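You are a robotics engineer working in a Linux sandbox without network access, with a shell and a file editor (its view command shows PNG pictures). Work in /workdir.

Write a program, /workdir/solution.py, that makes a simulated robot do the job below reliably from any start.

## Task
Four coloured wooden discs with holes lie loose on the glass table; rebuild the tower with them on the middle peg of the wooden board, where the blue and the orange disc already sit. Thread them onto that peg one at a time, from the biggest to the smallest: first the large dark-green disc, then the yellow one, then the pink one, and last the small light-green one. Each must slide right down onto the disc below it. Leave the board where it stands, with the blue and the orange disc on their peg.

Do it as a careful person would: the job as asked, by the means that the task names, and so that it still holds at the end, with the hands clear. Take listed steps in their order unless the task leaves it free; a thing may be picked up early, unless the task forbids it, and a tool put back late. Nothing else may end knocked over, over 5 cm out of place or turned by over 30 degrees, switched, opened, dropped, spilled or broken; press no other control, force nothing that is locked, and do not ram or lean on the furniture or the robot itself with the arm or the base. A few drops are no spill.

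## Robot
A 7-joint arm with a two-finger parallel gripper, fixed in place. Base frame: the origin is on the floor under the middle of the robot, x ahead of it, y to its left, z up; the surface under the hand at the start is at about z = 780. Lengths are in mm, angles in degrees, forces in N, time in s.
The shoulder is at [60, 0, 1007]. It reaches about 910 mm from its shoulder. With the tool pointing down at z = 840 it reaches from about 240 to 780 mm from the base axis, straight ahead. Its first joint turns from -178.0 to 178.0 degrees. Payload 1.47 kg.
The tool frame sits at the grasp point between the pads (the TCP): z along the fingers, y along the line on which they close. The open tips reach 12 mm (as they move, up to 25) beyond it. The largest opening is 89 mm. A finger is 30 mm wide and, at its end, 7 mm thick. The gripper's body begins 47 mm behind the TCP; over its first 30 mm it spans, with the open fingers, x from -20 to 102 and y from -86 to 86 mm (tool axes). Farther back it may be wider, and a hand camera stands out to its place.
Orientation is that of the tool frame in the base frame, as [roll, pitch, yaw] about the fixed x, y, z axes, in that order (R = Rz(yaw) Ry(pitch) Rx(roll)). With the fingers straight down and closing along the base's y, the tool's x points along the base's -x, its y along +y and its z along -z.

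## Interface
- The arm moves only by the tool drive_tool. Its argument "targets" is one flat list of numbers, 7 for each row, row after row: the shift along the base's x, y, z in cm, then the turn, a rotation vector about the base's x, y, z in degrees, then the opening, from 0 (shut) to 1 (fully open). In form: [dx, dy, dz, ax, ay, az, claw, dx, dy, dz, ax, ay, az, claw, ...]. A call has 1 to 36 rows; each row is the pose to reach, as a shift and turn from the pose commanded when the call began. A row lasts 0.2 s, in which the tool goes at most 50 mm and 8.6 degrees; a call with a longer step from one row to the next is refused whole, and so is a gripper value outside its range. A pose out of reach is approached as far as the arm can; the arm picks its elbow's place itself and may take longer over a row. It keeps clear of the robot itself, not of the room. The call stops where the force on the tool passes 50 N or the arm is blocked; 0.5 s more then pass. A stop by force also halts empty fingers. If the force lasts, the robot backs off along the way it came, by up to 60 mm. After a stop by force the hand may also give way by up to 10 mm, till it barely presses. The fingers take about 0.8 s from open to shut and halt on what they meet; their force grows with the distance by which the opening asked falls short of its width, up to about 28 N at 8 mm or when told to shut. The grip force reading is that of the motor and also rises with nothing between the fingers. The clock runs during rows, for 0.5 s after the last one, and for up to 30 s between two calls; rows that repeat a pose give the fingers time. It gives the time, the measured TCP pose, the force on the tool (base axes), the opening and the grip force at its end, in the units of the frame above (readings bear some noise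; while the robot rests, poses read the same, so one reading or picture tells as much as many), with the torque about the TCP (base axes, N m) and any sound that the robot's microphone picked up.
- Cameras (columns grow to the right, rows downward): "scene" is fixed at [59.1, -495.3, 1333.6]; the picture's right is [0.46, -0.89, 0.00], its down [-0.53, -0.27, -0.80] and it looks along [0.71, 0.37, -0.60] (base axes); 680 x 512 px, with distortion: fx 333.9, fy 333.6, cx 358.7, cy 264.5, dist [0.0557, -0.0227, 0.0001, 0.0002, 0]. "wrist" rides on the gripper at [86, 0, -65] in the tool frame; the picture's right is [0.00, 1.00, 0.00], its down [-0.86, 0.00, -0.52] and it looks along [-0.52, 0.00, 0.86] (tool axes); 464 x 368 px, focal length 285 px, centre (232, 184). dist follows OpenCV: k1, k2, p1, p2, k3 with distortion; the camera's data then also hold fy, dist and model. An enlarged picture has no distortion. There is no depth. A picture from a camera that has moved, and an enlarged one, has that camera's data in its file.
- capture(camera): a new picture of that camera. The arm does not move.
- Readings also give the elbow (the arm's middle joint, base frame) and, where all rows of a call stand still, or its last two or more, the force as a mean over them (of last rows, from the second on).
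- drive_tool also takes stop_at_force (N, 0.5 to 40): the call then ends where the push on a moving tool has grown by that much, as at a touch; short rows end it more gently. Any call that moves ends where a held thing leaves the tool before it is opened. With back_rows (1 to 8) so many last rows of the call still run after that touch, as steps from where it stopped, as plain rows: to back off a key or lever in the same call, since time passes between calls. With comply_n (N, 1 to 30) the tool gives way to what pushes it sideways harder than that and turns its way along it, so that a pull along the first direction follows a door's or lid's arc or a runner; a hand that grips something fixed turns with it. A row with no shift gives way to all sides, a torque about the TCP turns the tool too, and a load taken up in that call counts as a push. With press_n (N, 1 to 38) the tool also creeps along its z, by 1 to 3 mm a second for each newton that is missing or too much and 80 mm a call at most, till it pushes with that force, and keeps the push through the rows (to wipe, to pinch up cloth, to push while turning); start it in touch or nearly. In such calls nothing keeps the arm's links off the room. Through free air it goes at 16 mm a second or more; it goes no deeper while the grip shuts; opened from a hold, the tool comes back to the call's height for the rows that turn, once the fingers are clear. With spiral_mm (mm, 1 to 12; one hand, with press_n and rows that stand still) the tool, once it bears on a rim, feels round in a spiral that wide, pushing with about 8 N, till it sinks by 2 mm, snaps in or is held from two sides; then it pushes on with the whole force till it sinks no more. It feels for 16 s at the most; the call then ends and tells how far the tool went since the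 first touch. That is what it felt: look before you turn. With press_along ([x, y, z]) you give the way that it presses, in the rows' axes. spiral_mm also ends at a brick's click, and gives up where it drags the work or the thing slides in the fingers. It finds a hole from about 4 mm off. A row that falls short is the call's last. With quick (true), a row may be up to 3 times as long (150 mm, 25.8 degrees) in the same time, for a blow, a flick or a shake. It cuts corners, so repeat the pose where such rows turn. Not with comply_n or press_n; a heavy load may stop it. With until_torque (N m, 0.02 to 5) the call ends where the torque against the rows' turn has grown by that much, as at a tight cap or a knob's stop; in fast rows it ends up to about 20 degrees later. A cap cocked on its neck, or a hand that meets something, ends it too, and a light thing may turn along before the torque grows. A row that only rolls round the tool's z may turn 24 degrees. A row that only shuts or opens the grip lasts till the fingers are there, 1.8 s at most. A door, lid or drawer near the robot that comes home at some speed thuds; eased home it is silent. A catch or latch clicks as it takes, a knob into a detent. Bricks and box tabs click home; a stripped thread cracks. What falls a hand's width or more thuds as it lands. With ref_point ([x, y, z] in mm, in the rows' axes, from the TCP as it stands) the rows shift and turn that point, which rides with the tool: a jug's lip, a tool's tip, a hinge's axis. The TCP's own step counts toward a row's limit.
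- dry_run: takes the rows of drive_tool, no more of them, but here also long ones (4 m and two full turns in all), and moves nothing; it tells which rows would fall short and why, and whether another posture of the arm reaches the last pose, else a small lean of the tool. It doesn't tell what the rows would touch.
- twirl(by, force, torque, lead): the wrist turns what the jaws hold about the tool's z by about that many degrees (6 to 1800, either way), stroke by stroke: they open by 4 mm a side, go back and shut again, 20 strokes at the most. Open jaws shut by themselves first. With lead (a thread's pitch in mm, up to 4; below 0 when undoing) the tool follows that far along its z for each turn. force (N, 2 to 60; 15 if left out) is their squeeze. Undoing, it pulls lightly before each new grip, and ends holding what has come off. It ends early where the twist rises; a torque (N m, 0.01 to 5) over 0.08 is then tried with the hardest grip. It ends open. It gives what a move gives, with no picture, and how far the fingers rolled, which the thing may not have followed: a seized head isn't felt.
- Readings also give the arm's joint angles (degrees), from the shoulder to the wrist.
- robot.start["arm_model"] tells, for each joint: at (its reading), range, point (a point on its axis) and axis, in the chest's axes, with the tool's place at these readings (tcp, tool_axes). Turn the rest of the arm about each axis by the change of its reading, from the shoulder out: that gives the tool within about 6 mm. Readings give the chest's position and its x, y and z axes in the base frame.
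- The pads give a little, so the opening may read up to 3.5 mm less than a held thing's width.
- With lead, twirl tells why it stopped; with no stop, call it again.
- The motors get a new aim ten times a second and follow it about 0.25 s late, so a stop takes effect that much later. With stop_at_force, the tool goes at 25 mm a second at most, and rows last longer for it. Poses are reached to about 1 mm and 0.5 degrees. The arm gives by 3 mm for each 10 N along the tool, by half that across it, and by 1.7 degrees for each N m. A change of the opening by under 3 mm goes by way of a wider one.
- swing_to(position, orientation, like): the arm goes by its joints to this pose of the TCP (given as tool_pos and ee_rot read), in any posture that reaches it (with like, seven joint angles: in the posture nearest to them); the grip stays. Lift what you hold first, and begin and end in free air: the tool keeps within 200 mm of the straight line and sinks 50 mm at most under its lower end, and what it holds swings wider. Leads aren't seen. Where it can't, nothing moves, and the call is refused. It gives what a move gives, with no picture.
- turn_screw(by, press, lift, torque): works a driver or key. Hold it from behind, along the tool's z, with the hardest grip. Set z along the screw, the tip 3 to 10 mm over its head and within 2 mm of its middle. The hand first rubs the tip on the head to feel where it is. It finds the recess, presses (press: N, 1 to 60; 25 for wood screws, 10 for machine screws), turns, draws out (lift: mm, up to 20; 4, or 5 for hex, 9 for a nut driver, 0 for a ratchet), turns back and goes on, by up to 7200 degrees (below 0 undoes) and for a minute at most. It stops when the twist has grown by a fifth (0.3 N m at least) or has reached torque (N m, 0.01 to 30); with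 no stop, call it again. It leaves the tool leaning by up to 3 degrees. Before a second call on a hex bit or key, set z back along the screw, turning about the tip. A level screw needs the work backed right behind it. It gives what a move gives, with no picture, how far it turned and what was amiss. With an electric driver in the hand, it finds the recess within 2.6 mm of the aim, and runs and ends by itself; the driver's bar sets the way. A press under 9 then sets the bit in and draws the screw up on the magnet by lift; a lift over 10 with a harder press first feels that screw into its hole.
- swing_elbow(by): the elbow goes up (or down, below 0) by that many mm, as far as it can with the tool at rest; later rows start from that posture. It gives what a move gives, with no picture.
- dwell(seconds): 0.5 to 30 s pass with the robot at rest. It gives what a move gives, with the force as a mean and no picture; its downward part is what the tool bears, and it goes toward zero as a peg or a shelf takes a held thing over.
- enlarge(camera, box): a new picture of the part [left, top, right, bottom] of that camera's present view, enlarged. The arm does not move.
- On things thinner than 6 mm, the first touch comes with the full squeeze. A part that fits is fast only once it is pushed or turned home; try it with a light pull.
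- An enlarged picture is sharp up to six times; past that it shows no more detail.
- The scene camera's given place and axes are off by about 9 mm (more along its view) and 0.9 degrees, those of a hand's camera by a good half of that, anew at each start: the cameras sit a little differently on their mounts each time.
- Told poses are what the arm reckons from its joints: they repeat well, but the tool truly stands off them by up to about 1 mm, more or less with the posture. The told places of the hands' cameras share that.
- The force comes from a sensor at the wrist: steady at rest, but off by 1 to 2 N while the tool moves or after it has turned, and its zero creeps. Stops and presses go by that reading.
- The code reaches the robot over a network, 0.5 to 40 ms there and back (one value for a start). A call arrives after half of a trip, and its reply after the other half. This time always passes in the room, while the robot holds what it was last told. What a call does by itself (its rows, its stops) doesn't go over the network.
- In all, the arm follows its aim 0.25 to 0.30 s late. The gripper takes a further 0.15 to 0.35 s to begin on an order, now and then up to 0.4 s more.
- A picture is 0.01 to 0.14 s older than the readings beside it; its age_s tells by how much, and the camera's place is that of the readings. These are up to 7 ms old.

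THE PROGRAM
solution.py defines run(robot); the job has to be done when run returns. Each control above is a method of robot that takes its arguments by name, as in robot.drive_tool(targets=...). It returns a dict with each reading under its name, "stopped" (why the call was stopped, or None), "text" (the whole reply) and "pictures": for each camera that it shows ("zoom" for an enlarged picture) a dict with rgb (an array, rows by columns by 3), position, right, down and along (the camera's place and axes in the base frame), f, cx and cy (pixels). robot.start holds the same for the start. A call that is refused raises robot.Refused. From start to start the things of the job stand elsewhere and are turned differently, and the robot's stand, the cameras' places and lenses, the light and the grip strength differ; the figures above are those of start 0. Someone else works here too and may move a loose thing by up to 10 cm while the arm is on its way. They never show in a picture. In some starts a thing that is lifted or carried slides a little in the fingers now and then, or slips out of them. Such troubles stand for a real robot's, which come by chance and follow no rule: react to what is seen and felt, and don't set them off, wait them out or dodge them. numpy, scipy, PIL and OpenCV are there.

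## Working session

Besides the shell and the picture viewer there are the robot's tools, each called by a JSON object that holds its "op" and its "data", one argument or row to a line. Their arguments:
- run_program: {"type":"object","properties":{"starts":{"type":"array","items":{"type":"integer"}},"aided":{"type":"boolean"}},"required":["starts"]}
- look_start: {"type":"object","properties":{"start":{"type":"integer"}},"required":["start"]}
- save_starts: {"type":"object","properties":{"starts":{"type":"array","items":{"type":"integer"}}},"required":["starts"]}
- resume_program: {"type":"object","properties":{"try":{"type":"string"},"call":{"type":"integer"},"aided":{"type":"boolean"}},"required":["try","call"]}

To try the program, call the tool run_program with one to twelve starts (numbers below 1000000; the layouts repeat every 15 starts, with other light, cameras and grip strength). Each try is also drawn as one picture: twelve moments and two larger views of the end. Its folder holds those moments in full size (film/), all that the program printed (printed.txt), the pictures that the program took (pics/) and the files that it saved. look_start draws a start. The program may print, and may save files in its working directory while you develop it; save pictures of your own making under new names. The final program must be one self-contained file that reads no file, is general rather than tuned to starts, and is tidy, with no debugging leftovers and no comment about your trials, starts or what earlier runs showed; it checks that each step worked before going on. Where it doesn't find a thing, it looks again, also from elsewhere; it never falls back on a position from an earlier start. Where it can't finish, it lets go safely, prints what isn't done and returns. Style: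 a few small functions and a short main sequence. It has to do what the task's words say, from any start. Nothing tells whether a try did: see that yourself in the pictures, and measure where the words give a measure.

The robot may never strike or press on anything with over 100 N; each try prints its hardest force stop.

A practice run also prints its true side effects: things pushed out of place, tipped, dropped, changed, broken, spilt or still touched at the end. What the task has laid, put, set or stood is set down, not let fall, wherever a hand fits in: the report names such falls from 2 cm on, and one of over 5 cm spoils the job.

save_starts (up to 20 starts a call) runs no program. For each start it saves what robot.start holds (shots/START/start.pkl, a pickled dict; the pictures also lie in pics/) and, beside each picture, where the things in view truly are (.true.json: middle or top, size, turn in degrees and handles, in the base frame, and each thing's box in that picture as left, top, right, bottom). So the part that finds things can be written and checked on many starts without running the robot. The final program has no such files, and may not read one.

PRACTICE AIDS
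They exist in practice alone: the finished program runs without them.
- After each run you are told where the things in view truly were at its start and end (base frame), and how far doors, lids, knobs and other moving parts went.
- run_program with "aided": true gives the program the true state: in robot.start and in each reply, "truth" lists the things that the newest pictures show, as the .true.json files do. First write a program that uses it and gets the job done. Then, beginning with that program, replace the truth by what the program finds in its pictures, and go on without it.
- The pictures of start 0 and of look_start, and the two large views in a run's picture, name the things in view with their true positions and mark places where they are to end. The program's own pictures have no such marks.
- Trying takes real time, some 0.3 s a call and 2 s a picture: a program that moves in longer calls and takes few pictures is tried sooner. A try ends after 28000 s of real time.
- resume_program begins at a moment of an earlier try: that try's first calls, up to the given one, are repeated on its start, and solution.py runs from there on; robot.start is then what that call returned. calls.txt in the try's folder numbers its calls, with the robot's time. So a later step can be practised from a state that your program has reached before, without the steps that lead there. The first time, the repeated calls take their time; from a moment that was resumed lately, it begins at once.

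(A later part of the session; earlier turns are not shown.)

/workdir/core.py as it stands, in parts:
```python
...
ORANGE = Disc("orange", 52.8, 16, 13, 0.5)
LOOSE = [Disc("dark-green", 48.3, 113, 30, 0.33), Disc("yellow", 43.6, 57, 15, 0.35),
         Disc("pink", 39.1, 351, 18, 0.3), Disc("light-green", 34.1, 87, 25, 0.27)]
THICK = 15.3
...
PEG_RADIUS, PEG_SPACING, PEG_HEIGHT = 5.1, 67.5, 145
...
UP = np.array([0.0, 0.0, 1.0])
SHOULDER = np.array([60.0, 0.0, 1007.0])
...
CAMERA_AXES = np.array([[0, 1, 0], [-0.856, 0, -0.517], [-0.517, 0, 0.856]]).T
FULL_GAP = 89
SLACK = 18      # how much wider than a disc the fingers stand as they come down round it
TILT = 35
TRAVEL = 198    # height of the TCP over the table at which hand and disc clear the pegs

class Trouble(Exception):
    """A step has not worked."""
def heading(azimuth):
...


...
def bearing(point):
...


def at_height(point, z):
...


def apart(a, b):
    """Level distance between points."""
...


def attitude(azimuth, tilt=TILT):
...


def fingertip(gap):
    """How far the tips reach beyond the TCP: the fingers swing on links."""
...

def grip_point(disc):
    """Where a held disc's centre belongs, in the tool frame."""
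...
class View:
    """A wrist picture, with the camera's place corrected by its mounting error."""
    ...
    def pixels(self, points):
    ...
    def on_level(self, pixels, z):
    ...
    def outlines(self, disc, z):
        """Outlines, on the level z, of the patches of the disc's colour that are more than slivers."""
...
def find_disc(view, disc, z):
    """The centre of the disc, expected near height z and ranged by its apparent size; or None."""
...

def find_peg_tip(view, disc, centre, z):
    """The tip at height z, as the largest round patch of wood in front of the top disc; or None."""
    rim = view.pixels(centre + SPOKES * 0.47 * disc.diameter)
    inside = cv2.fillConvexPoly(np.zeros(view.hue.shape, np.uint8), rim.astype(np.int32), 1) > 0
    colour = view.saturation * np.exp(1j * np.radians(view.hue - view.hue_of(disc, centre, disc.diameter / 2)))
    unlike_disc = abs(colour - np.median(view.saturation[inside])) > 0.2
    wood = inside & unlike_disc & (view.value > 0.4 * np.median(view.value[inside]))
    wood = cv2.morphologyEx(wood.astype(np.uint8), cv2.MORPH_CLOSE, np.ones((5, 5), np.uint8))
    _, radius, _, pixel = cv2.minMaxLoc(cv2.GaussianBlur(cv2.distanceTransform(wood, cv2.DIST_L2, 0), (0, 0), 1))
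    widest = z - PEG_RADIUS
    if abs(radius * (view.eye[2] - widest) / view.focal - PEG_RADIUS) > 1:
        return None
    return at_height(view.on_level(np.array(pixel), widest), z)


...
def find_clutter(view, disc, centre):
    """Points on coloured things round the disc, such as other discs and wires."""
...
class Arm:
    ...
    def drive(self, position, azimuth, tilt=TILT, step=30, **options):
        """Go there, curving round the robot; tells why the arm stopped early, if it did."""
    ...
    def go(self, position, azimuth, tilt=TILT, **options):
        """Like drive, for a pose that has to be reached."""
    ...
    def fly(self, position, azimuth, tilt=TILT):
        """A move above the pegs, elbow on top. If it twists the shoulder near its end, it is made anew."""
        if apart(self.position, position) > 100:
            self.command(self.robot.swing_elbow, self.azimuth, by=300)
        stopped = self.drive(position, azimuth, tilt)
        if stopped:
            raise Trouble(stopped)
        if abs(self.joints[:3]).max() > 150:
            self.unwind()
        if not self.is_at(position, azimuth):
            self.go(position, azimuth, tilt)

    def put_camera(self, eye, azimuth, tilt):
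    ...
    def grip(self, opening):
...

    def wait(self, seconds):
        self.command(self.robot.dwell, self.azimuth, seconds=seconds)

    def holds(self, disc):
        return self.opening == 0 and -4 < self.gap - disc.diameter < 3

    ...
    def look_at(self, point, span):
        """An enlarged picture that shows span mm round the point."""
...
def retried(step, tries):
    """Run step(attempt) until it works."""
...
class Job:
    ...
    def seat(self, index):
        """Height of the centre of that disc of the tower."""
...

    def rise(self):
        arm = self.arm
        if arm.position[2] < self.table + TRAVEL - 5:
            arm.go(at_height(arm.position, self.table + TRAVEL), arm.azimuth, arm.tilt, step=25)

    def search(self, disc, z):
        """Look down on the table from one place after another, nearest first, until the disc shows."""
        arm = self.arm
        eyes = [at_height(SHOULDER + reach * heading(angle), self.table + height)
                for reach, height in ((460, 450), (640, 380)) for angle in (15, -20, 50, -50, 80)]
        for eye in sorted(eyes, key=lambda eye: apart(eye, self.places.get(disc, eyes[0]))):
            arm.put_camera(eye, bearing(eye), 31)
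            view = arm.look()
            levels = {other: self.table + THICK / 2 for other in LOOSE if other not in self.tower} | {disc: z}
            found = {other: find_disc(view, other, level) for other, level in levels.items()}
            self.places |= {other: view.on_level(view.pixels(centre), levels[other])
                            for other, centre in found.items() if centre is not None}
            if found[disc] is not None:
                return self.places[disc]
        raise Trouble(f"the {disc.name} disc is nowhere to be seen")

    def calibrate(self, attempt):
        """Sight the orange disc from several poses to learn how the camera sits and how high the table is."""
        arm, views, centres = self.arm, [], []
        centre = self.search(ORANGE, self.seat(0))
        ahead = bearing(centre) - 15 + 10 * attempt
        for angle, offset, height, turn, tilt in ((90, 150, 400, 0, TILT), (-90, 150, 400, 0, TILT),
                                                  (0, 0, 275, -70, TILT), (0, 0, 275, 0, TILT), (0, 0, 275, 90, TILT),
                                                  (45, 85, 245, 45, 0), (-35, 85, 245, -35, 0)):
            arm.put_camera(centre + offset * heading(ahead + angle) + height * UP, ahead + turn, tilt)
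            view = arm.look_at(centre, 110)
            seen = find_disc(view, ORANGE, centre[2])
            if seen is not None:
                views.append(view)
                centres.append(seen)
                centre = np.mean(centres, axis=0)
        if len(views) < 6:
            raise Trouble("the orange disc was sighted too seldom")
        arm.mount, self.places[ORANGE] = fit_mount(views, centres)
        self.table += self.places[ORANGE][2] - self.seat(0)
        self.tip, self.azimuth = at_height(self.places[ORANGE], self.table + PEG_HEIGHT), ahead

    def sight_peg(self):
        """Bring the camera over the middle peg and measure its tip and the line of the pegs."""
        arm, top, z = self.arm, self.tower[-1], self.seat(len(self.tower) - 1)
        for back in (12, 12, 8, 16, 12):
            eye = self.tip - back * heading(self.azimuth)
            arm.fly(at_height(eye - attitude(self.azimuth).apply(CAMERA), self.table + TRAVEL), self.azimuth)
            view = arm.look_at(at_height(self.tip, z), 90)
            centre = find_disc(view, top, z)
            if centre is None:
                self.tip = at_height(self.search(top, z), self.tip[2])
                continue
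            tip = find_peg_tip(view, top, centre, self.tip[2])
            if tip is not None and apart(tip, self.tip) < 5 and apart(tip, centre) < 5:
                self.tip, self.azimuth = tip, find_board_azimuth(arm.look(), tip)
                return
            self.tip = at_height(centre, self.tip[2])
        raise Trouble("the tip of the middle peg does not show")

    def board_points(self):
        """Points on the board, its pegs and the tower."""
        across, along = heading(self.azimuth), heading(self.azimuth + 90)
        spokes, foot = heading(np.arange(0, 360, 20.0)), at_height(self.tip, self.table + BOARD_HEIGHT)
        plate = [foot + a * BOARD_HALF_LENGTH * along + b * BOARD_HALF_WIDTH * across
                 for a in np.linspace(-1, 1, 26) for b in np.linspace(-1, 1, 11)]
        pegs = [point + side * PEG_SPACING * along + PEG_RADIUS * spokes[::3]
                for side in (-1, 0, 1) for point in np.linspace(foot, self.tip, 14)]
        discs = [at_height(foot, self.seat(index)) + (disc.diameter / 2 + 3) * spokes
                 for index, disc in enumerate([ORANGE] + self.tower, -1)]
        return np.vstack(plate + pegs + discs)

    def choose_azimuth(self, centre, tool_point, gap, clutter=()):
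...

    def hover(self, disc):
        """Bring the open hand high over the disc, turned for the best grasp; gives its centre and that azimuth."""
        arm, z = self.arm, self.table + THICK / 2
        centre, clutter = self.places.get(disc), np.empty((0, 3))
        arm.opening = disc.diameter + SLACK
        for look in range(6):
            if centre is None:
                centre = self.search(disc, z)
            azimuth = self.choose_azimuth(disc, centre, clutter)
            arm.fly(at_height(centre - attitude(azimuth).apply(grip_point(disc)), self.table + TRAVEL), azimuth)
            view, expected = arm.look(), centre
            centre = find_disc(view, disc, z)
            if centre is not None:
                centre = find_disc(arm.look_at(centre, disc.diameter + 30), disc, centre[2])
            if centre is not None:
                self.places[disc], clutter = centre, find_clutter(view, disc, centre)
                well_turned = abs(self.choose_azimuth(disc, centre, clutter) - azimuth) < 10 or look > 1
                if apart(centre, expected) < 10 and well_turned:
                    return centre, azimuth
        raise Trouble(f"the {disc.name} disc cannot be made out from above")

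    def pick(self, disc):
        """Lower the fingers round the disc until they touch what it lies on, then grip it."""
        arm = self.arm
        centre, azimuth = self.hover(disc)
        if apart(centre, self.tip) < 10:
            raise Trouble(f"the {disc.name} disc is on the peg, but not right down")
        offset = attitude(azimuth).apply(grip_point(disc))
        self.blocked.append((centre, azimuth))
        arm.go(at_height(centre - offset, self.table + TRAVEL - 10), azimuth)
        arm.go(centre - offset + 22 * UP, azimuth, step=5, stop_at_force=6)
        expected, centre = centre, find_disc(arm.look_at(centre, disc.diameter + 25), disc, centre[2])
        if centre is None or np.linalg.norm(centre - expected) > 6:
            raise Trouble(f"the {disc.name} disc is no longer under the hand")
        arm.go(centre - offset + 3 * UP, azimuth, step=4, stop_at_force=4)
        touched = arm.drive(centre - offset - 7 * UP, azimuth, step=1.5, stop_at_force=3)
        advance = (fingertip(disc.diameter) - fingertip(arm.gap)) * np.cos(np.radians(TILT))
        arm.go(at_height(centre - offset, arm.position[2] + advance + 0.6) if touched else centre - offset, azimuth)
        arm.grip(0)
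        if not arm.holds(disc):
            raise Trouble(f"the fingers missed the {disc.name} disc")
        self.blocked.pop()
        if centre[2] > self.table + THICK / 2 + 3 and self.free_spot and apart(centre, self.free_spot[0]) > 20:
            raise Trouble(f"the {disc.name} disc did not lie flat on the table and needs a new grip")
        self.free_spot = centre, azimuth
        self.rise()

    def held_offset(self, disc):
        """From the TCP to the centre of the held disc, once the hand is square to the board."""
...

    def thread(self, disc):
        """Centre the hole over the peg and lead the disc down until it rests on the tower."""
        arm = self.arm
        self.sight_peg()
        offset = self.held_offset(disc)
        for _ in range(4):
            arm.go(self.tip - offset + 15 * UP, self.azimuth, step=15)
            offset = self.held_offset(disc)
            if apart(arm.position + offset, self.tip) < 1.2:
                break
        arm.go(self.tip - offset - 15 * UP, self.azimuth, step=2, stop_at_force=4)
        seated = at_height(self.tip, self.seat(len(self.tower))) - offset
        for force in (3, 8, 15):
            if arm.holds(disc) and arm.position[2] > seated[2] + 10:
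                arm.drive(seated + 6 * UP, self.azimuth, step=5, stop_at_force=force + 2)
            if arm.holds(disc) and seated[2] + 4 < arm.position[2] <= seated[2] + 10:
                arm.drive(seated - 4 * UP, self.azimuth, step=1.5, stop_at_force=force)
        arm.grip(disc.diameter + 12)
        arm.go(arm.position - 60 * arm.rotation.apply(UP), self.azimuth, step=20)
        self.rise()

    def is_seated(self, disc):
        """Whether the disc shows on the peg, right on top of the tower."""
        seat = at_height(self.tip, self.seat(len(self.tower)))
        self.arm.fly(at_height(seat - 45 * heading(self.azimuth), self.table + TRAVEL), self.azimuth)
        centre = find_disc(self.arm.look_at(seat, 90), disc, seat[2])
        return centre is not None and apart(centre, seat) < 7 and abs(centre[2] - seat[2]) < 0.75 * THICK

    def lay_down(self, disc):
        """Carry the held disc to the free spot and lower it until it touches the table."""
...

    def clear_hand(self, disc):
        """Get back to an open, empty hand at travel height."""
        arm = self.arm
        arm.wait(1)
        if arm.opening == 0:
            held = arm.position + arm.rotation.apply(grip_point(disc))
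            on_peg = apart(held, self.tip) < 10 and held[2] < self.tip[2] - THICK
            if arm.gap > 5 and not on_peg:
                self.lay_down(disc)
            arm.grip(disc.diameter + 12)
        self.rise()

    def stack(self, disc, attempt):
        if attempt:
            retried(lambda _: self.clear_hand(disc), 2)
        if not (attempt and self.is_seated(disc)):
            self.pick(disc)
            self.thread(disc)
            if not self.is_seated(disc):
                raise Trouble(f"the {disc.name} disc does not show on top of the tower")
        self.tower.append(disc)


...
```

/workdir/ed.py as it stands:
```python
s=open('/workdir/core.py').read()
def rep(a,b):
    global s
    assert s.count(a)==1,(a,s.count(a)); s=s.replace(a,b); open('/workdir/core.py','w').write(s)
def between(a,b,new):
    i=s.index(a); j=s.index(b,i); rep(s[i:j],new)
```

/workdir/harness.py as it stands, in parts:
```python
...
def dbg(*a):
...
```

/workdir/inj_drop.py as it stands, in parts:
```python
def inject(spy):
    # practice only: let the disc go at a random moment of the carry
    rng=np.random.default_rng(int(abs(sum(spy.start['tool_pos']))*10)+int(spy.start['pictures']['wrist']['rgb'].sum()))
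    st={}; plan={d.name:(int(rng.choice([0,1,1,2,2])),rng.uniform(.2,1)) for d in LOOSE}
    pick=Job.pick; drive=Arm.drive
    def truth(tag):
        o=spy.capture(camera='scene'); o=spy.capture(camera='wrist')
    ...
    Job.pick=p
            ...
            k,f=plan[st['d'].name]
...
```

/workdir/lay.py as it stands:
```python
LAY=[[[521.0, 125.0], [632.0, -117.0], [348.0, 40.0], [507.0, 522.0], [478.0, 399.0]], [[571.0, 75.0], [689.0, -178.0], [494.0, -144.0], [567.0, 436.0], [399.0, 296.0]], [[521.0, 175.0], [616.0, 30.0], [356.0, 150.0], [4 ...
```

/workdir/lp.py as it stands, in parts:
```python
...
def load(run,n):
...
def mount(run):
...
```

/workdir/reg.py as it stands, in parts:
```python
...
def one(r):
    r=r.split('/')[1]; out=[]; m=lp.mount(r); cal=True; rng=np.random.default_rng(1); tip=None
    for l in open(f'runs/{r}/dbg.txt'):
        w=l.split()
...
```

```bash
cd /workdir && export OMP_NUM_THREADS=1; python - <<'E'
from ed import *
rep('''def find_peg_tip(''','''def find_ovals(view, disc, z):
    """Centres, on the level z, of the patches that could be the disc lying aslant."""
    for outline in view.outlines(disc, z):
        outline = outline[:, :2].astype(np.float32)
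        middle, sides, _ = cv2.minAreaRect(outline)
        width, length = np.sort(sides) / disc.diameter
        if 0.88 < length < 1.2 and width > 0.4 and cv2.contourArea(outline) > 0.68 * np.prod(sides):
            yield at_height(middle, z)


def find_peg_tip(''')
rep('''    def rise(self):''','''    def from_pegs(self, point):
        """The shortest level vector from the row of pegs to the point."""
        along, offset = heading(self.azimuth + 90), at_height(point - self.tip, 0)
        return offset - along * np.clip(offset @ along, -PEG_SPACING, PEG_SPACING)

    def is_by_board(self, point):
        return np.linalg.norm(self.from_pegs(point)) < GRASP_ROOM

    def find_loose(self, view, disc):
        """The centre of a loose disc, lying flat or leaning on the board; or None."""
        centre = find_disc(view, disc, self.table + THICK / 2)
        if centre is not None or self.tip is None:
            return centre
        return next((oval for oval in find_ovals(view, disc, self.table + THICK)
                     if self.is_by_board(oval) and apart(oval, self.tip) > ORANGE.diameter / 2), None)

    def rise(self):''')
rep('''TILT = 35
''','''GRASP_ROOM = 80     # how far from the row of pegs a disc has to lie for the open hand to fit
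TILT = 35
''')
rep('SLACK = 18      #','SLACK = 18          #'); rep('TRAVEL = 198    #','TRAVEL = 198        #')
between('    def search(self','    def calibrate(','''    def search(self, disc):
        """Look down on the table from one place after another, nearest first, until the disc shows."""
        eyes = [at_height(SHOULDER + reach * heading(angle), self.table + height)
                for reach, height in ((460, 450), (640, 380)) for angle in (15, -20, 50, -50, 80)]
        for eye in sorted(eyes, key=lambda eye: apart(eye, self.places.get(disc, eyes[0]))):
            self.arm.put_camera(eye, bearing(eye), 31)
            view = self.arm.look()
            found = {other: self.find_loose(view, other) for other in LOOSE if other not in self.tower}
            if disc in self.tower:
                found[disc] = find_disc(view, disc, self.level(disc))
            self.places |= {other: view.on_level(view.pixels(centre), self.level(other))
                            for other, centre in found.items() if centre is not None}
            if found[disc] is not None:
                return self.places[disc]
        raise Trouble(f"the {disc.name} disc is nowhere to be seen")

''')
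rep('''    def from_pegs(''','''    def level(self, disc):
        """Height at which the disc's centre is to be expected."""
        return self.seat(self.tower.index(disc)) if disc in self.tower else self.table + THICK / 2

    def from_pegs(''')
rep('self.search(ORANGE, self.seat(0))','self.search(ORANGE)')
rep('self.search(top, z)','self.search(top)')
rep('self.tower[-1], self.seat(len(self.tower) - 1)','self.tower[-1], self.level(self.tower[-1])')
between('    def hover(self','        offset = attitude(azimuth).apply(grip_point(disc))','''    def hover(self, disc):
        """Bring the open hand high over the disc, turned for the best grasp; gives its centre and that azimuth."""
        arm, centre, clutter = self.arm, self.places.get(disc), ()
        arm.opening = disc.diameter + SLACK
        for look in range(6):
            if centre is None:
                centre = self.search(disc)
            azimuth = self.choose_azimuth(centre, grip_point(disc), arm.opening, clutter)
            arm.fly(at_height(centre - attitude(azimuth).apply(grip_point(disc)), self.table + TRAVEL), azimuth)
            view, expected = arm.look(), centre
            centre = self.find_loose(view, disc)
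            if centre is not None:
                centre = self.find_loose(arm.look_at(centre, disc.diameter + 30), disc)
            if centre is not None:
                self.places[disc], clutter = centre, find_clutter(view, disc, centre)
                best = self.choose_azimuth(centre, grip_point(disc), arm.opening, clutter)
                if apart(centre, expected) < 10 and (abs(best - azimuth) < 10 or look > 1):
                    return centre, azimuth
        raise Trouble(f"the {disc.name} disc cannot be made out from above")

    def slide_clear(self, disc, centre):
        """Set the shut fingertips on a disc that lies on or by the board and slide it onto the open table."""
        arm, corner, away = self.arm, np.array([-15, 0, fingertip(0)]), self.from_pegs(centre)
        azimuth = self.choose_azimuth(centre + THICK / 2 * UP, corner, 0)
        position = centre - attitude(azimuth).apply(corner)
        shift = away * ((GRASP_ROOM + 25) / np.linalg.norm(away) - 1)
        self.blocked.append((centre, azimuth))
        arm.grip(0)
        arm.fly(at_height(position, self.table + TRAVEL), azimuth)
        arm.go(position + 25 * UP, azimuth, step=4, stop_at_force=3)
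        arm.drive(position - 8 * UP, azimuth, step=1, stop_at_force=2)
        arm.drive(arm.position + shift, azimuth, step=2, press_n=3, press_along=[0, 0, -1])
        self.places[disc] = centre + shift

    def pick(self, disc):
        """Lower the fingers round the disc until they touch the table, then grip it."""
        arm = self.arm
        centre, azimuth = self.hover(disc)
        if apart(centre, self.peg_tips()).min() < 12:
            raise Trouble(f"the {disc.name} disc hangs on a peg, but not in its place")
        if self.is_by_board(centre):
            self.slide_clear(disc, centre)
            raise Trouble(f"the {disc.name} disc first had to be slid clear of the board")
''')
between('        if centre[2] > self.table + THICK / 2 + 3 and','        self.free_spot = centre, azimuth','')
rep('''    def board_points(self):''','''    def peg_tips(self):
        return self.tip + np.outer([-PEG_SPACING, 0, PEG_SPACING], heading(self.azimuth + 90))

    def board_points(self):''')
between('        pegs = [point + side','        discs = [','''        pegs = [tip - down * UP + PEG_RADIUS * spokes[::3] for tip in self.peg_tips() for down in range(0, 140, 10)]
''')
E
cat > ov.py <<'E'
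from core import *
import glob,lp,sys
from lay import LAY
from multiprocessing import Pool
cv2.setNumThreads(1)
def one(r):
    r=r.split('/')[1]; L=LAY[int(r.split('start')[1])%15]; m=lp.mount(r); out=[]; k=0; n=0
    j=Job.__new__(Job); j.table=780; j.azimuth=-2; j.tip=at_height(L[0],925)
    S={int(l.split()[1]):l.split()[3] for l in open(f'runs/{r}/dbg.txt') if 'find_peg_tip' in l}
    for l in open(f'runs/{r}/calls.txt'):
        if 'capture' not in l: continue
        c=int(l.split()[0]); v=View(lp.load(r,c),m); n+=1
        nxt=[S[a] for a in S if a>=c-1]; k=[d.name for d in [ORANGE]+LOOSE].index(nxt[0]) if nxt else 4
        for d in LOOSE[k:]:
            for o in find_ovals(v,d,795):
                if j.is_by_board(o) and apart(o,j.tip)>26: out.append((r,c,d.name,(o-j.tip).round()))
    return n,out
O=Pool(2).map(one,sorted(glob.glob('runs/00[68]_*')+glob.glob('runs/01[13]_*'))); print(sum(o[0] for o in O),sum([o[1] for o in O],[])[:10])
E
python ov.py; sed -i 's/rng.choice(\[0,1,1,2,2\])),rng.uniform(.2,1))/rng.choice([0,1,2,2,2])),rng.uniform(.45,.85))/' inj_drop.py; cat core.py harness.py inj_drop.py > solution.py
```

```text
535 []
```

{"op": "run_program", "data": {
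  "starts": [152,153,151,160],
  "aided": true
}}

```text
start 152: the program ran to its end; ended at 217 s after 135 calls; force stops 0; side effects: disc green was dropped, not set down; picture: runs/018_start152/film.png
truly, at the start (base frame, mm): large green disc middle [616.0, 30.0, 788.0], turned -160.0 degrees; middle peg top [521.0, 175.0, 792.0], turned -92.0 degrees; yellow disc middle [356.0, 150.0, 788.0], turned -21.0 degrees; pink disc middle [471.0, 548.0, 788.0], turned 59.0 degrees; small green disc middle [449.0, 342.0, 788.0], turned -17.0 degrees; orange disc middle [522.0, 176.0, 815.0], turned -73.0 degrees; blue disc middle [521.0, 175.0, 800.0], turned -90.0 degrees; wooden peg board middle [521.0, 175.0, 852.0], turned -92.0 degrees; terminal cover middle [653.0, 417.0, 816.0], turned to -0.0 degrees (shut 0.0, open 85.0); red stop button middle [681.0, 523.0, 869.0], slid to 0.0 (shut 0.0, open 4.0); power unit middle [723.0, 464.0, 818.0], turned -90.0 degrees; black capacitor middle [785.0, 508.0, 863.0], turned -90.0 degrees; mains cord middle [773.0, 79.0, 783.0]
truly, at the end (base frame, mm): large green disc middle [477.0, 172.0, 799.0], turned 43.0 degrees; middle peg top [521.0, 175.0, 792.0], turned -92.0 degrees; yellow disc middle [356.0, 150.0, 788.0], turned -21.0 degrees; pink disc middle [471.0, 548.0, 788.0], turned 59.0 degrees; small green disc middle [449.0, 342.0, 788.0], turned -17.0 degrees; orange disc middle [523.0, 176.0, 815.0], turned -74.0 degrees; blue disc middle [522.0, 175.0, 800.0], turned -90.0 degrees; wooden peg board middle [521.0, 175.0, 852.0], turned -92.0 degrees; terminal cover middle [653.0, 417.0, 816.0], turned to -0.0 degrees (shut 0.0, open 85.0); mains cord middle [773.0, 79.0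, 783.0]; red stop button middle [681.0, 523.0, 869.0], slid to 0.0 (shut 0.0, open 4.0); power unit middle [723.0, 464.0, 818.0], turned -90.0 degrees
truly, parts that move: terminal cover turns from 0 (shut) to 85 (open) degrees: -0 at the start, -0 to -0 on the way, -0 at the end; red stop button slides from 0 (shut) to 4 (open) mm: 0 at the start, 0 to 0 on the way, 0 at the end
DROP 2 0.6 45 dark-green [-44.  -6. 799.] 135
Trying again: the held thing left the tool
Trying again: the dark-green disc first had to be slid clear of the board
Trying again: the dark-green disc first had to be slid clear of the board
Trying again: the dark-green disc first had to be slid clear of the board
Trying again: the dark-green disc first had to be slid clear of the board
Trying again: a pose is out of reach
Trying again: a pose is out of reach
Stopped: a pose is out of reach. Discs not on the tower: dark-green, yellow, pink, light-green.

start 153: the program ran to its end; ended at 623 s after 456 calls; force stops 0; side effects: disc yellow was dropped, not set down; disc pink was dropped, not set down; disc green was dropped, not set down; picture: runs/018_start153/film.png
truly, at the start (base frame, mm): large green disc middle [658.0, 5.0, 788.0], turned 130.0 degrees; middle peg top [471.0, 175.0, 792.0], turned -92.0 degrees; yellow disc middle [327.0, -32.0, 788.0], turned -154.0 degrees; pink disc middle [423.0, 562.0, 788.0], turned -26.0 degrees; small green disc middle [371.0, 418.0, 788.0], turned 176.0 degrees; orange disc middle [472.0, 176.0, 815.0], turned -73.0 degrees; blue disc middle [471.0, 175.0, 800.0], turned -90.0 degrees; wooden peg board middle [471.0, 175.0, 852.0], turned -92.0 degrees
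truly, at the end (base frame, mm): large green disc middle [471.0, 175.0, 831.0], turned 110.0 degrees; middle peg top [472.0, 175.0, 792.0], turned -92.0 degrees; yellow disc middle [471.0, 175.0, 846.0], turned 111.0 degrees; pink disc middle [176.0, 84.0, 54.0], turned -33.0 degrees; small green disc middle [371.0, 418.0, 788.0], turned 176.0 degrees
truly, parts that move: terminal cover turns from 0 (shut) to 85 (open) degrees: -0 at the start, -0 to -0 on the way, -0 at the end; red stop button slides from 0 (shut) to 4 (open) mm: 0 at the start, 0 to 0 on the way, 0 at the end; servo flange turns from 0 (shut) to 360 (open) degrees: 0 at the start, 0 to 0 on the way, 0 at the end
DROP 2 0.8 45 dark-green [-64.  33. 788.] 180
Trying again: the held thing left the tool
Trying again: the dark-green disc first had to be slid clear of the board
DROP 2 0.5 127 yellow [-115.   18.  788.] 0
Trying again: the held thing left the tool
DROP 2 0.6 195 pink [-295.  -90.   54.] 0
Trying again: the held thing left the tool
Trying again: the pink disc is nowhere to be seen
Trying again: the pink disc is nowhere to be seen
Trying again: the pink disc is nowhere to be seen
Trying again: the pink disc is nowhere to be seen
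Trying again: the pink disc is nowhere to be seen
Trying again: the pink disc is nowhere to be seen
Stopped: the pink disc is nowhere to be seen. Discs not on the tower: pink, light-green.

start 151: the program ran to its end; ended at 493 s after 346 calls; force stops 0; side effects: disc yellow on the floor; picture: runs/018_start151/film.png
truly, at the start (base frame, mm): large green disc middle [689.0, -178.0, 788.0], turned 161.0 degrees; middle peg top [571.0, 75.0, 792.0], turned -92.0 degrees; yellow disc middle [494.0, -144.0, 788.0], turned 15.0 degrees; pink disc middle [567.0, 436.0, 788.0], turned -165.0 degrees; small green disc middle [399.0, 296.0, 788.0], turned 131.0 degrees; orange disc middle [572.0, 76.0, 815.0], turned -73.0 degrees; blue disc middle [571.0, 75.0, 800.0], turned -90.0 degrees; wooden peg board middle [571.0, 75.0, 852.0], turned -92.0 degrees
truly, at the end (base frame, mm): large green disc middle [571.0, 75.0, 831.0], turned 160.0 degrees; middle peg top [571.0, 75.0, 792.0], turned -92.0 degrees; pink disc middle [567.0, 436.0, 788.0], turned -165.0 degrees; small green disc middle [399.0, 296.0, 788.0], turned 131.0 degrees
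truly, parts that move: terminal cover turns from 0 (shut) to 85 (open) degrees: -0 at the start, -0 to -0 on the way, -0 at the end; red stop button slides from 0 (shut) to 4 (open) mm: 0 at the start, 0 to 0 on the way, 0 at the end
DROP 0 0.6 39 dark-green [ 126. -230.  788.] 0
Trying again: the held thing left the tool
DROP 1 0.7 93 yellow [ -686. -1420.    21.] 109
Trying again: the held thing left the tool
Trying again: the yellow disc is nowhere to be seen
Trying again: the yellow disc is nowhere to be seen
Trying again: the yellow disc is nowhere to be seen
Trying again: the yellow disc is nowhere to be seen
Trying again: the yellow disc is nowhere to be seen
Trying again: the yellow disc is nowhere to be seen
Stopped: the yellow disc is nowhere to be seen. Discs not on the tower: yellow, pink, light-green.

start 160: the program ran to its end; ended at 475 s after 305 calls; force stops 0; side effects: disc green on the floor; picture: runs/018_start160/film.png
truly, at the start (base frame, mm): large green disc middle [667.0, 99.0, 788.0], turned 155.0 degrees; middle peg top [571.0, 125.0, 792.0], turned -92.0 degrees; yellow disc middle [532.0, -58.0, 788.0], turned 154.0 degrees; pink disc middle [555.0, 501.0, 788.0], turned -59.0 degrees; small green disc middle [440.0, 285.0, 788.0], turned -109.0 degrees; orange disc middle [572.0, 126.0, 815.0], turned -73.0 degrees; blue disc middle [571.0, 125.0, 800.0], turned -90.0 degrees; wooden peg board middle [571.0, 125.0, 852.0], turned -92.0 degrees; terminal cover middle [703.0, 367.0, 816.0], turned to -0.0 degrees (shut 0.0, open 85.0); red stop button middle [731.0, 473.0, 869.0], slid to 0.0 (shut 0.0, open 4.0)
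truly, at the end (base frame, mm): large green disc middle [1245.0, 915.0, 8.0], turned 135.0 degrees; middle peg top [571.0, 125.0, 792.0], turned -92.0 degrees; yellow disc middle [532.0, -58.0, 788.0], turned 154.0 degrees; pink disc middle [555.0, 501.0, 788.0], turned -59.0 degrees; small green disc middle [440.0, 285.0, 788.0], turned -109.0 degrees
truly, parts that move: terminal cover turns from 0 (shut) to 85 (open) degrees: -0 at the start, -0 to -0 on the way, -0 at the end; red stop button slides from 0 (shut) to 4 (open) mm: 0 at the start, 0 to 0 on the way, 0 at the end
DROP 2 0.7 45 dark-green [182. 281.  24.] 76
Trying again: the held thing left the tool
Trying again: the dark-green disc is nowhere to be seen
Trying again: the dark-green disc is nowhere to be seen
Trying again: the dark-green disc is nowhere to be seen
Trying again: the dark-green disc is nowhere to be seen
Trying again: the dark-green disc is nowhere to be seen
Trying again: the dark-green disc is nowhere to be seen
Stopped: the dark-green disc is nowhere to be seen. Discs not on the tower: dark-green, yellow, pink, light-green.
```

```bash
cd /workdir && awk '$2>=56 && $2<=84' runs/018_start152/dbg.txt | grep -v None | cut -c1-140; tail -14 runs/018_start152/dbg.txt | cut -c1-110
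```

```text
M 56 72.4 [473.0, 176.3, 977.5] -67 [-0.2, -0.2, -0.8] 66.3 J 19 2 21 117 -35 76 120 | 
M 59 74.0 [473.2, 176.2, 977.4] -67 [-0.2, -0.1, -0.6] 0.0 J 19 2 21 117 -35 76 120 | 
M 60 75.0 [476.5, 174.5, 977.4] -75 [0.1, 0.1, -0.5] 0.0 J 19 6 20 112 -34 81 126 | 
M 61 82.1 [475.7, 173.8, 847.6] -75 [0.0, -0.1, 0.2] 0.0 J 20 17 18 120 -41 66 138 | 
M 62 84.2 [475.7, 173.9, 841.8] -75 [-0.1, 0.3, 0.2] 0.0 J 20 17 18 120 -41 66 138 | stopped in row 8: the force on the tool changed by as m
M 63 91.0 [416.0, 177.3, 808.4] -75 [2.6, -0.1, 3.7] 0.0 J 22 15 20 130 -42 62 146 | 
M 64 92.5 [415.9, 177.3, 808.4] -75 [2.4, -0.1, 3.7] 0.0 J 22 15 20 130 -42 62 146 | 
M 65 94.5 [416.0, 177.6, 808.1] -75 [0.3, -0.2, -0.2] 60.1 J 22 15 20 130 -42 62 146 | 
M 66 96.4 [413.7, 176.3, 976.5] -75 [0.1, 0.1, -0.2] 60.1 J 22 -3 21 121 -30 81 128 | 
M 67 99.5 [476.2, 178.8, 976.9] -2 [-0.4, 0.0, 0.2] 60.1 J 26 -20 1 147 -37 26 58 | 
M 69 101.7 [414.1, 176.3, 977.4] -49 [-0.1, 0.2, 0.0] 66.0 J 21 -16 22 136 -33 63 107 | 
V 70 find_disc dark-green [479.03, 173.77, 785.0]
V 71 find_disc dark-green [484.15, 172.44, 752.11]
M 72 103.0 [484.2, 174.5, 977.0] -60 [0.2, 0.3, 0.2] 66.0 J 16 0 22 119 -37 71 114 | 
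M 75 104.6 [483.8, 174.3, 976.7] -60 [-0.1, -0.1, -0.1] 0.0 J 16 0 22 119 -37 71 114 | 
M 76 107.2 [474.1, 172.7, 978.3] -8 [0.1, 0.2, 0.4] 0.0 J 20 -21 8 147 -36 29 63 | 
M 77 114.3 [474.7, 172.5, 847.9] -8 [-0.1, -0.3, 0.0] 0.0 J 7 -1 16 147 -80 17 105 | 
M 78 117.0 [474.1, 173.0, 839.5] -8 [-0.1, 0.0, -0.1] 0.0 J 7 0 16 146 -84 17 109 | stopped in row 11: the force on the tool changed by as m
M 79 123.7 [414.1, 175.6, 808.5] -8 [1.2, -0.4, 3.8] 0.0 J 10 -2 18 154 -95 19 126 | 
M 80 125.2 [414.1, 175.6, 808.5] -8 [1.5, -0.2, 3.2] 0.0 J 10 -2 18 154 -95 19 126 | 
M 81 126.8 [413.8, 175.2, 807.1] -7 [-0.2, 0.3, 0.0] 60.1 J 10 -2 18 154 -95 19 125 | 
M 82 128.7 [413.1, 175.3, 977.2] -8 [0.0, 0.2, -0.1] 60.1 J 28 -32 6 155 -35 34 66 | 
M 83 129.8 [476.5, 178.4, 977.4] -2 [-0.2, 0.4, 0.0] 60.1 J 25 -20 1 147 -38 27 59 | 
M 122 204.2 [474.6, 178.4, 977.9] -2 [0.1, -0.3, 0.0] 66.3 J 94 78 -118 126 -97 -76 144 | 
V 123 find_disc dark-green None
M 124 205.8 [440.0, 177.6, 976.9] -29 [-0.2, -0.1, -0.1] 66.3 J 87 100 -130 120 -100 -94 176 | 
M 125 206.5 [439.8, 176.6, 977.0] -29 [-0.2, 0.0, 0.0] 66.3 J 87 100 -130 121 -100 -94 175 | 
M 126 207.3 [439.2, 175.6, 976.9] -29 [0.2, 0.1, -0.3] 66.3 J 87 100 -130 121 -100 -94 175 | 
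M 127 208.0 [439.2, 175.7, 977.0] -29 [0.2, 0.0, -0.1] 66.3 J 87 100 -130 121 -100 -94 176 | 
M 128 209.5 [439.2, 175.7, 976.9] -29 [0.0, 0.3, -0.1] 66.3 J 87 100 -130 121 -100 -94 176 | 
M 129 211.0 [475.2, 178.1, 978.2] -3 [0.1, 0.0, 0.2] 66.3 J 94 78 -118 125 -97 -76 144 | 
V 130 find_disc dark-green None
M 131 212.8 [438.8, 176.3, 977.4] -29 [0.3, 0.0, -0.1] 66.3 J 87 100 -130 120 -100 -95 175 | 
M 132 213.6 [438.1, 175.1, 977.5] -29 [0.0, 0.2, -0.1] 66.3 J 87 100 -130 120 -100 -95 176 | 
M 133 214.3 [437.8, 174.1, 977.5] -29 [0.1, 0.2, -0.3] 66.3 J 87 100 -130 121 -100 -95 175 | 
M 134 215.0 [437.8, 174.1, 977.5] -29 [0.0, 0.0, -0.1] 66.3 J 87 100 -130 121 -100 -95 175 | 
M 135 216.5 [437.8, 174.1, 977.5] -29 [0.0, 0.1, 0.0] 66.3 J 87 100 -130 121 -100 -95 175 | 
```

```bash
cd /workdir && awk '$2>=107 && $2<=122' runs/018_start152/dbg.txt | grep -v None | cut -c1-110; for r in runs/018_*; do echo $r $(grep '^M' $r/dbg.txt | awk '{if($14>m)m=$14; if($14<n)n=$14; if ($18<a)a=$18} END{print "J2",n,m,"J6min",a}'); done
```

```text
M 107 169.9 [483.7, 174.1, 977.2] -60 [0.1, -0.2, -0.2] 0.0 J 3 0 35 119 -37 71 114 | 
M 108 173.7 [474.4, 171.8, 976.7] 30 [0.2, 0.0, -0.1] 0.0 J 41 -24 -21 153 -8 15 -3 | 
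M 109 180.8 [474.8, 172.0, 848.7] 30 [0.1, 0.2, 0.2] 0.0 J 108 -7 -88 159 0 -13 -12 | 
M 110 183.5 [474.9, 171.9, 840.2] 30 [0.0, 0.1, 0.0] 0.0 J 124 -8 -103 159 3 -15 -15 | stopped in row 11: the 
M 111 190.2 [414.4, 175.4, 808.6] 30 [1.4, 0.2, 2.9] 0.0 J 138 -9 -110 169 12 -28 -17 | 
M 112 191.8 [414.4, 175.4, 808.6] 30 [1.5, 0.5, 3.0] 0.0 J 137 -9 -110 169 12 -27 -17 | 
M 113 193.5 [413.9, 174.9, 806.7] 30 [-0.1, -0.1, -0.2] 60.3 J 139 -9 -111 169 13 -27 -18 | 
M 114 195.6 [413.9, 174.2, 977.7] 30 [0.1, 0.2, -0.2] 60.3 J 132 30 -132 138 -121 -44 115 | 
M 115 197.4 [475.9, 178.4, 977.8] -2 [0.0, 0.1, 0.1] 60.3 J 107 48 -109 122 -122 -49 158 | 
M 117 199.0 [440.6, 178.9, 977.1] -28 [0.1, 0.2, -0.1] 66.3 J 87 100 -130 120 -100 -95 175 | 
M 118 199.7 [440.0, 177.9, 977.2] -28 [0.1, 0.0, -0.1] 66.3 J 87 100 -130 120 -100 -95 175 | 
M 119 200.4 [439.7, 177.1, 977.2] -29 [0.0, 0.1, -0.1] 66.3 J 87 100 -130 120 -100 -95 175 | 
M 120 201.2 [439.4, 176.1, 977.3] -29 [0.0, 0.1, -0.2] 66.3 J 87 100 -130 120 -100 -95 175 | 
M 121 202.7 [439.4, 176.1, 977.4] -29 [0.0, 0.0, -0.1] 66.3 J 87 100 -130 120 -100 -95 175 | 
M 122 204.2 [474.6, 178.4, 977.9] -2 [0.1, -0.3, 0.0] 66.3 J 94 78 -118 126 -97 -76 144 | 
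runs/018_start151 J2 -44 35 J6min -2
runs/018_start152 J2 -44 100 J6min -95
runs/018_start153 J2 -74 45 J6min -3
runs/018_start160 J2 -67 44 J6min
```

```bash
cd /workdir && export OMP_NUM_THREADS=1; python - <<'E'
from ed import *
rep('''FULL_GAP = 89
''','''EASY_JOINTS = np.array([[-150, -100, -150, 0, -150, -10, -168], [150, 70, 150, 175, 150, 150, 168]])
FULL_GAP = 89
''')
rep('If it twists the shoulder near its end, it is made anew.','If it ends twisted or falls short, it is made anew.')
rep('''        if abs(self.joints[:3]).max() > 150:
''','''        if any(self.joints != self.joints.clip(*EASY_JOINTS)) or np.linalg.norm(self.position - position) > 10:
''')
between('    def wait(self','    def holds(','')
rep('''        arm.drive(arm.position + shift, azimuth, step=2, press_n=3, press_along=[0, 0, -1])
''','''        for _ in range(2):
            arm.drive(arm.position + shift / 2, azimuth, step=0.8, press_n=6, press_along=[0, 0, -1])
''')
between('''    def thread(self''','    def is_seated(','''    def thread(self, disc):
        """Centre the hole over the peg, lead the disc down until it rests on the tower, and let go."""
        arm = self.arm
        self.sight_peg()
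        offset = self.held_offset(disc)
        for _ in range(4):
            arm.go(self.tip - offset + 15 * UP, self.azimuth, step=15)
            offset = self.held_offset(disc)
            if apart(arm.position + offset, self.tip) < 1.2:
                break
        arm.go(self.tip - offset - 15 * UP, self.azimuth, step=2, stop_at_force=4)
        seated = at_height(self.tip, self.seat(len(self.tower))) - offset
        for force in (5, 10, 15):
            stopped = arm.drive(seated + 7 * UP, self.azimuth, step=5, stop_at_force=force)
            if not arm.holds(disc):
                raise Trouble(f"the {disc.name} disc has left the fingers")
            if not stopped:
                break
        touched = arm.drive(seated - 7 * UP, self.azimuth, step=1.5, stop_at_force=3)
        if not touched or arm.position[2] > seated[2] + 6:
            raise Trouble(f"the {disc.name} disc was not felt to meet the tower")
        arm.grip(disc.diameter + 12)
        self.rise()

''')
between('''    def clear_hand(self''','    def stack(','''    def clear_hand(self, disc):
        """Get back to an open, empty hand at travel height."""
        arm = self.arm
        arm.grip(arm.opening)
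        if arm.opening == 0 and arm.gap > PEG_RADIUS:
            held = arm.position + arm.rotation.apply(grip_point(disc))
            on_peg = apart(held, self.tip) < 10 and held[2] < self.tip[2] - THICK
            if arm.gap > THICK - 2.5 and not on_peg:
                self.lay_down(disc)
            arm.grip(disc.diameter + 12)
        self.rise()
        arm.grip(disc.diameter + SLACK)

''')
E
cat core.py harness.py > solution.py; cat >> solution.py <<'E'

def _run(robot):
    job=Job(robot); job.arm.mount=np.array(MOUNT[:6]); job.arm.opening=0
    job.tip=at_height(MOUNT[6:],925); job.azimuth=-2; d=LOOSE[0]; job.places[d]=np.array([616,30,788.]); job.free_spot=job.places[d],40
    retried(lambda a: job.stack(d,a+1),6)
E
echo "MOUNT=$(grep fit_mount runs/018_start152/dbg.txt | sed 's/.*fit_mount//')" >> solution.py
```

```text
(no output)
```

{"op": "resume_program", "data": {
  "try": "018_start152",
  "call": 46
}}

```text
start 152: the program crashed; ended at 64 s after 4 calls; force stops 0; side effects: disc green was dropped, not set down; picture: runs/019_start152/film.png
truly, at the start (base frame, mm): large green disc middle [616.0, 30.0, 788.0], turned -160.0 degrees; middle peg top [521.0, 175.0, 792.0], turned -92.0 degrees; yellow disc middle [356.0, 150.0, 788.0], turned -21.0 degrees; pink disc middle [471.0, 548.0, 788.0], turned 59.0 degrees; small green disc middle [449.0, 342.0, 788.0], turned -17.0 degrees; orange disc middle [522.0, 176.0, 815.0], turned -73.0 degrees; blue disc middle [521.0, 175.0, 800.0], turned -90.0 degrees; wooden peg board middle [521.0, 175.0, 852.0], turned -92.0 degrees; terminal cover middle [653.0, 417.0, 816.0], turned to -0.0 degrees (shut 0.0, open 85.0); red stop button middle [681.0, 523.0, 869.0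], slid to 0.0 (shut 0.0, open 4.0); power unit middle [723.0, 464.0, 818.0], turned -90.0 degrees; black capacitor middle [785.0, 508.0, 863.0], turned -90.0 degrees; mains cord middle [773.0, 79.0, 783.0]
truly, at the end (base frame, mm): large green disc middle [477.0, 171.0, 799.0], turned 43.0 degrees; middle peg top [521.0, 175.0, 792.0], turned -92.0 degrees; yellow disc middle [356.0, 150.0, 788.0], turned -21.0 degrees; pink disc middle [471.0, 548.0, 788.0], turned 59.0 degrees; small green disc middle [449.0, 342.0, 788.0], turned -17.0 degrees; orange disc middle [523.0, 176.0, 815.0], turned -73.0 degrees; blue disc middle [521.0, 175.0, 800.0], turned -90.0 degrees; wooden peg board middle [521.0, 175.0, 852.0], turned -92.0 degrees; terminal cover middle [653.0, 417.0, 816.0], turned to -0.0 degrees (shut 0.0, open 85.0); mains cord middle [773.0, 79.0, 783.0]; red stop button middle [681.0, 523.0, 869.0], slid to 0.0 (shut 0.0, open 4.0); power unit middle [723.0, 464.0, 818.0], turned -90.0 degrees
truly, parts that move: terminal cover turns from 0 (shut) to 85 (open) degrees: -0 at the start, -0 to -0 on the way, -0 at the end; red stop button slides from 0 (shut) to 4 (open) mm: 0 at the start, 0 to 0 on the way, 0 at the end
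Traceback (most recent call last):
  File "solution.py", line 671, in run
    _run(spy)
    ~~~~^^^^^
  File "solution.py", line 676, in _run
    retried(lambda a: job.stack(d,a+1),6)
    ~~~~~~~^^^^^^^^^^^^^^^^^^^^^^^^^^^^^^
  File "solution.py", line 364, in retried
    return step(attempt)
  File "solution.py", line 676, in <lambda>
    retried(lambda a: job.stack(d,a+1),6)
                      ~~~~~~~~~^^^^^^^
  File "solution.py", line 620, in stack
    if not (attempt and self.is_seated(disc)):
                        ~~~~~~~~~~~~~~^^^^^^
  File "solution.py", line 590, in is_seated
    centre = find_disc(self.arm.look_at(seat, 90), disc, seat[2])
                       ~~~~~~~~~~~~~~~~^^^^^^^^^^
  File "solution.py", line 322, in look_at
    lens = self.robot.start["pictures"]["wrist"]
           ~~~~~~~~~~~~~~~~~~~~~~~~~~~~^^^^^^^^^
KeyError: 'wrist'
```

```bash
cd /workdir && wc core.py; sed -n 42,47p runs/018_start152/calls.txt
```

```text
  644  3952 32931 core.py
42 57.0 s drive_tool
43 58.5 s drive_tool
44 58.5 s capture
45 58.5 s capture
46 60.1 s dwell
47 61.6 s drive_tool
```

{"op": "resume_program", "data": {
  "try": "018_start152",
  "call": 45
}}

```text
start 152: the program crashed; ended at 299 s after 108 calls; force stops 1, the hardest at 50 N; side effects: disc green is still touched; picture: runs/020_start152/film.png
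truly, at the start (base frame, mm): large green disc middle [616.0, 30.0, 788.0], turned -160.0 degrees; middle peg top [521.0, 175.0, 792.0], turned -92.0 degrees; yellow disc middle [356.0, 150.0, 788.0], turned -21.0 degrees; pink disc middle [471.0, 548.0, 788.0], turned 59.0 degrees; small green disc middle [449.0, 342.0, 788.0], turned -17.0 degrees; orange disc middle [522.0, 176.0, 815.0], turned -73.0 degrees; blue disc middle [521.0, 175.0, 800.0], turned -90.0 degrees; wooden peg board middle [521.0, 175.0, 852.0], turned -92.0 degrees; terminal cover middle [653.0, 417.0, 816.0], turned to -0.0 degrees (shut 0.0, open 85.0); red stop button middle [681.0, 523.0, 869.0], slid to 0.0 (shut 0.0, open 4.0); power unit middle [723.0, 464.0, 818.0], turned -90.0 degrees; black capacitor middle [785.0, 508.0, 863.0], turned -90.0 degrees; mains cord middle [773.0, 79.0, 783.0]
truly, at the end (base frame, mm): large green disc middle [420.0, 177.0, 788.0], turned 43.0 degrees; middle peg top [523.0, 176.0, 792.0], turned -92.0 degrees; yellow disc middle [356.0, 150.0, 788.0], turned -21.0 degrees; orange disc middle [525.0, 176.0, 815.0], turned -73.0 degrees; wooden peg board middle [523.0, 176.0, 852.0], turned -92.0 degrees; blue disc middle [524.0, 175.0, 800.0], turned -90.0 degrees; terminal cover middle [653.0, 417.0, 816.0], turned to -0.0 degrees (shut 0.0, open 85.0); mains cord middle [773.0, 79.0, 783.0]; power unit middle [723.0, 464.0, 818.0], turned -90.0 degrees; red stop button middle [681.0, 523.0, 869.0], slid to 0.0 (shut 0.0, open 4.0)
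truly, parts that move: terminal cover turns from 0 (shut) to 85 (open) degrees: -0 at the start, -0 to -0 on the way, -0 at the end; red stop button slides from 0 (shut) to 4 (open) mm: 0 at the start, 0 to 0 on the way, 0 at the end
Trying again: the dark-green disc first had to be slid clear of the board
Trying again: the dark-green disc first had to be slid clear of the board
Trying again: the dark-green disc first had to be slid clear of the board
Trying again: the dark-green disc first had to be slid clear of the board
Trying again: the dark-green disc first had to be slid clear of the board
Traceback (most recent call last):
  File "solution.py", line 671, in run
    _run(spy)
    ~~~~^^^^^
  File "solution.py", line 676, in _run
    retried(lambda a: job.stack(d,a+1),6)
    ~~~~~~~^^^^^^^^^^^^^^^^^^^^^^^^^^^^^^
  File "solution.py", line 367, in retried
    return step(tries - 1)
  File "solution.py", line 676, in <lambda>
    retried(lambda a: job.stack(d,a+1),6)
                      ~~~~~~~~~^^^^^^^
  File "solution.py", line 621, in stack
    self.pick(disc)
    ~~~~~~~~~^^^^^^
  File "solution.py", line 532, in pick
    raise Trouble(f"the {disc.name} disc first had to be slid clear of the board")
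<run_path>.Trouble: the dark-green disc first had to be slid clear of the board
```

```bash
cd /workdir && grep '^M' runs/020_start152/dbg.txt | awk '$6+0<846' | sed 's/J.*|/|/' | cut -c1-110; grep '^V' runs/020_start152/dbg.txt | grep -v None
```

```text
M 17 83.8 [475.3, 174.0, 841.4] -75 [-0.1, 0.0, 0.3] 0.0 | stopped in row 9: the force on the tool changed by 
M 18 91.5 [446.1, 175.3, 810.7] -76 [-0.9, -1.4, 6.1] 0.0 | 
M 19 99.2 [417.8, 176.8, 808.5] -75 [3.3, 0.5, 5.2] 0.0 | 
M 20 100.0 [417.8, 176.8, 808.5] -75 [3.1, 0.6, 5.0] 0.0 | 
M 35 127.1 [473.2, 172.5, 837.2] 68 [-0.2, -0.1, 0.2] 0.0 | stopped in row 13: the force on the tool changed b
M 36 134.8 [444.5, 174.0, 822.3] 68 [0.3, 0.3, -0.1] 0.0 | 
M 37 142.6 [418.3, 174.6, 808.7] 68 [2.7, -0.5, 7.3] 0.0 | 
M 38 143.3 [418.3, 174.6, 808.7] 68 [3.0, -0.2, 6.4] 0.0 | 
M 53 168.8 [470.6, 174.3, 833.3] -7 [-0.2, 0.2, 0.1] 0.0 | stopped in row 18: the force on the tool changed by
M 54 176.4 [442.7, 175.0, 813.3] -7 [-0.8, -0.9, 3.7] 0.0 | 
M 55 183.9 [416.9, 176.0, 808.5] -7 [3.2, 0.4, 5.6] 0.0 | 
M 56 184.6 [416.9, 176.0, 808.5] -7 [3.4, 0.4, 5.4] 0.0 | 
M 71 209.4 [472.1, 173.6, 834.7] 23 [-0.2, -0.2, 0.2] 0.0 | stopped in row 17: the force on the tool changed b
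M 72 217.1 [443.0, 174.4, 812.5] 23 [0.3, -0.2, 0.1] 0.0 | 
M 73 218.7 [439.8, 174.5, 810.6] 23 [0.0, 0.0, 0.3] 0.0 | stopped in row 6: the force on the tool passed its l
M 74 219.4 [440.0, 174.6, 810.3] 23 [-0.1, -0.2, -0.1] 0.0 | 
M 88 241.4 [474.5, 175.8, 837.1] -67 [-0.1, 0.1, 0.5] 0.0 | stopped in row 15: the force on the tool changed b
M 89 249.2 [444.6, 176.3, 825.2] -67 [0.1, -0.1, 0.2] 0.0 | 
M 90 256.9 [416.6, 178.3, 808.7] -67 [2.4, 0.1, 3.9] 0.0 | 
M 91 257.6 [416.6, 178.3, 808.7] -67 [2.4, -0.1, 4.3] 0.0 | 
M 105 281.2 [458.4, 178.5, 841.3] -74 [0.2, -0.1, 0.3] 0.0 | 
M 106 286.9 [458.0, 178.1, 819.4] -74 [-0.1, 0.2, 0.1] 0.0 | stopped in row 26: the force on the tool changed 
M 107 292.8 [439.8, 179.3, 818.9] -74 [2.9, 0.0, 5.3] 0.0 | 
M 108 298.8 [418.7, 179.6, 819.0] -74 [2.9, 0.0, 5.7] 0.0 | 
V 27 find_disc dark-green [475.88, 175.5, 784.14]
V 45 find_disc dark-green [473.0, 175.06, 787.84]
V 46 find_disc dark-green [473.73, 174.28, 782.85]
V 48 find_disc dark-green [468.8, 174.73, 758.58]
V 63 find_disc dark-green [475.07, 175.05, 785.98]
V 64 find_disc dark-green [475.69, 174.31, 780.63]
V 66 find_disc dark-green [471.58, 176.0, 781.51]
V 80 find_disc dark-green [477.16, 175.1, 784.6]
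V 81 find_disc dark-green [477.86, 174.52, 781.21]
V 98 find_disc dark-green [458.54, 176.84, 786.7]
V 99 find_disc dark-green [458.73, 176.59, 787.37]
V 101 find_disc dark-green [458.2, 176.7, 786.18]
V 102 find_disc dark-green [458.83, 176.43, 787.65]
```

```bash
cd /workdir && grep -E '^M (70|71|72|73|74|75) ' runs/020_start152/dbg.txt | cut -c1-170
```

```text
M 70 205.5 [471.3, 173.7, 848.6] 23 [0.0, 0.2, 0.1] 0.0 J 2 -1 20 160 -2 -14 2 | 
M 71 209.4 [472.1, 173.6, 834.7] 23 [-0.2, -0.2, 0.2] 0.0 J 4 3 20 160 5 -18 -4 | stopped in row 17: the force on the tool changed by as much as was ask
M 72 217.1 [443.0, 174.4, 812.5] 23 [0.3, -0.2, 0.1] 0.0 J 7 6 21 164 11 -25 -7 | 
M 73 218.7 [439.8, 174.5, 810.6] 23 [0.0, 0.0, 0.3] 0.0 J 8 6 21 165 12 -26 -7 | stopped in row 6: the force on the tool passed its limit at 50 N (the 
M 74 219.4 [440.0, 174.6, 810.3] 23 [-0.1, -0.2, -0.1] 0.0 J 8 6 21 165 12 -26 -7 | 
M 75 221.3 [439.1, 174.4, 978.4] 23 [0.0, 0.0, -0.4] 0.0 J 26 -31 -1 159 -6 17 7 | 
```

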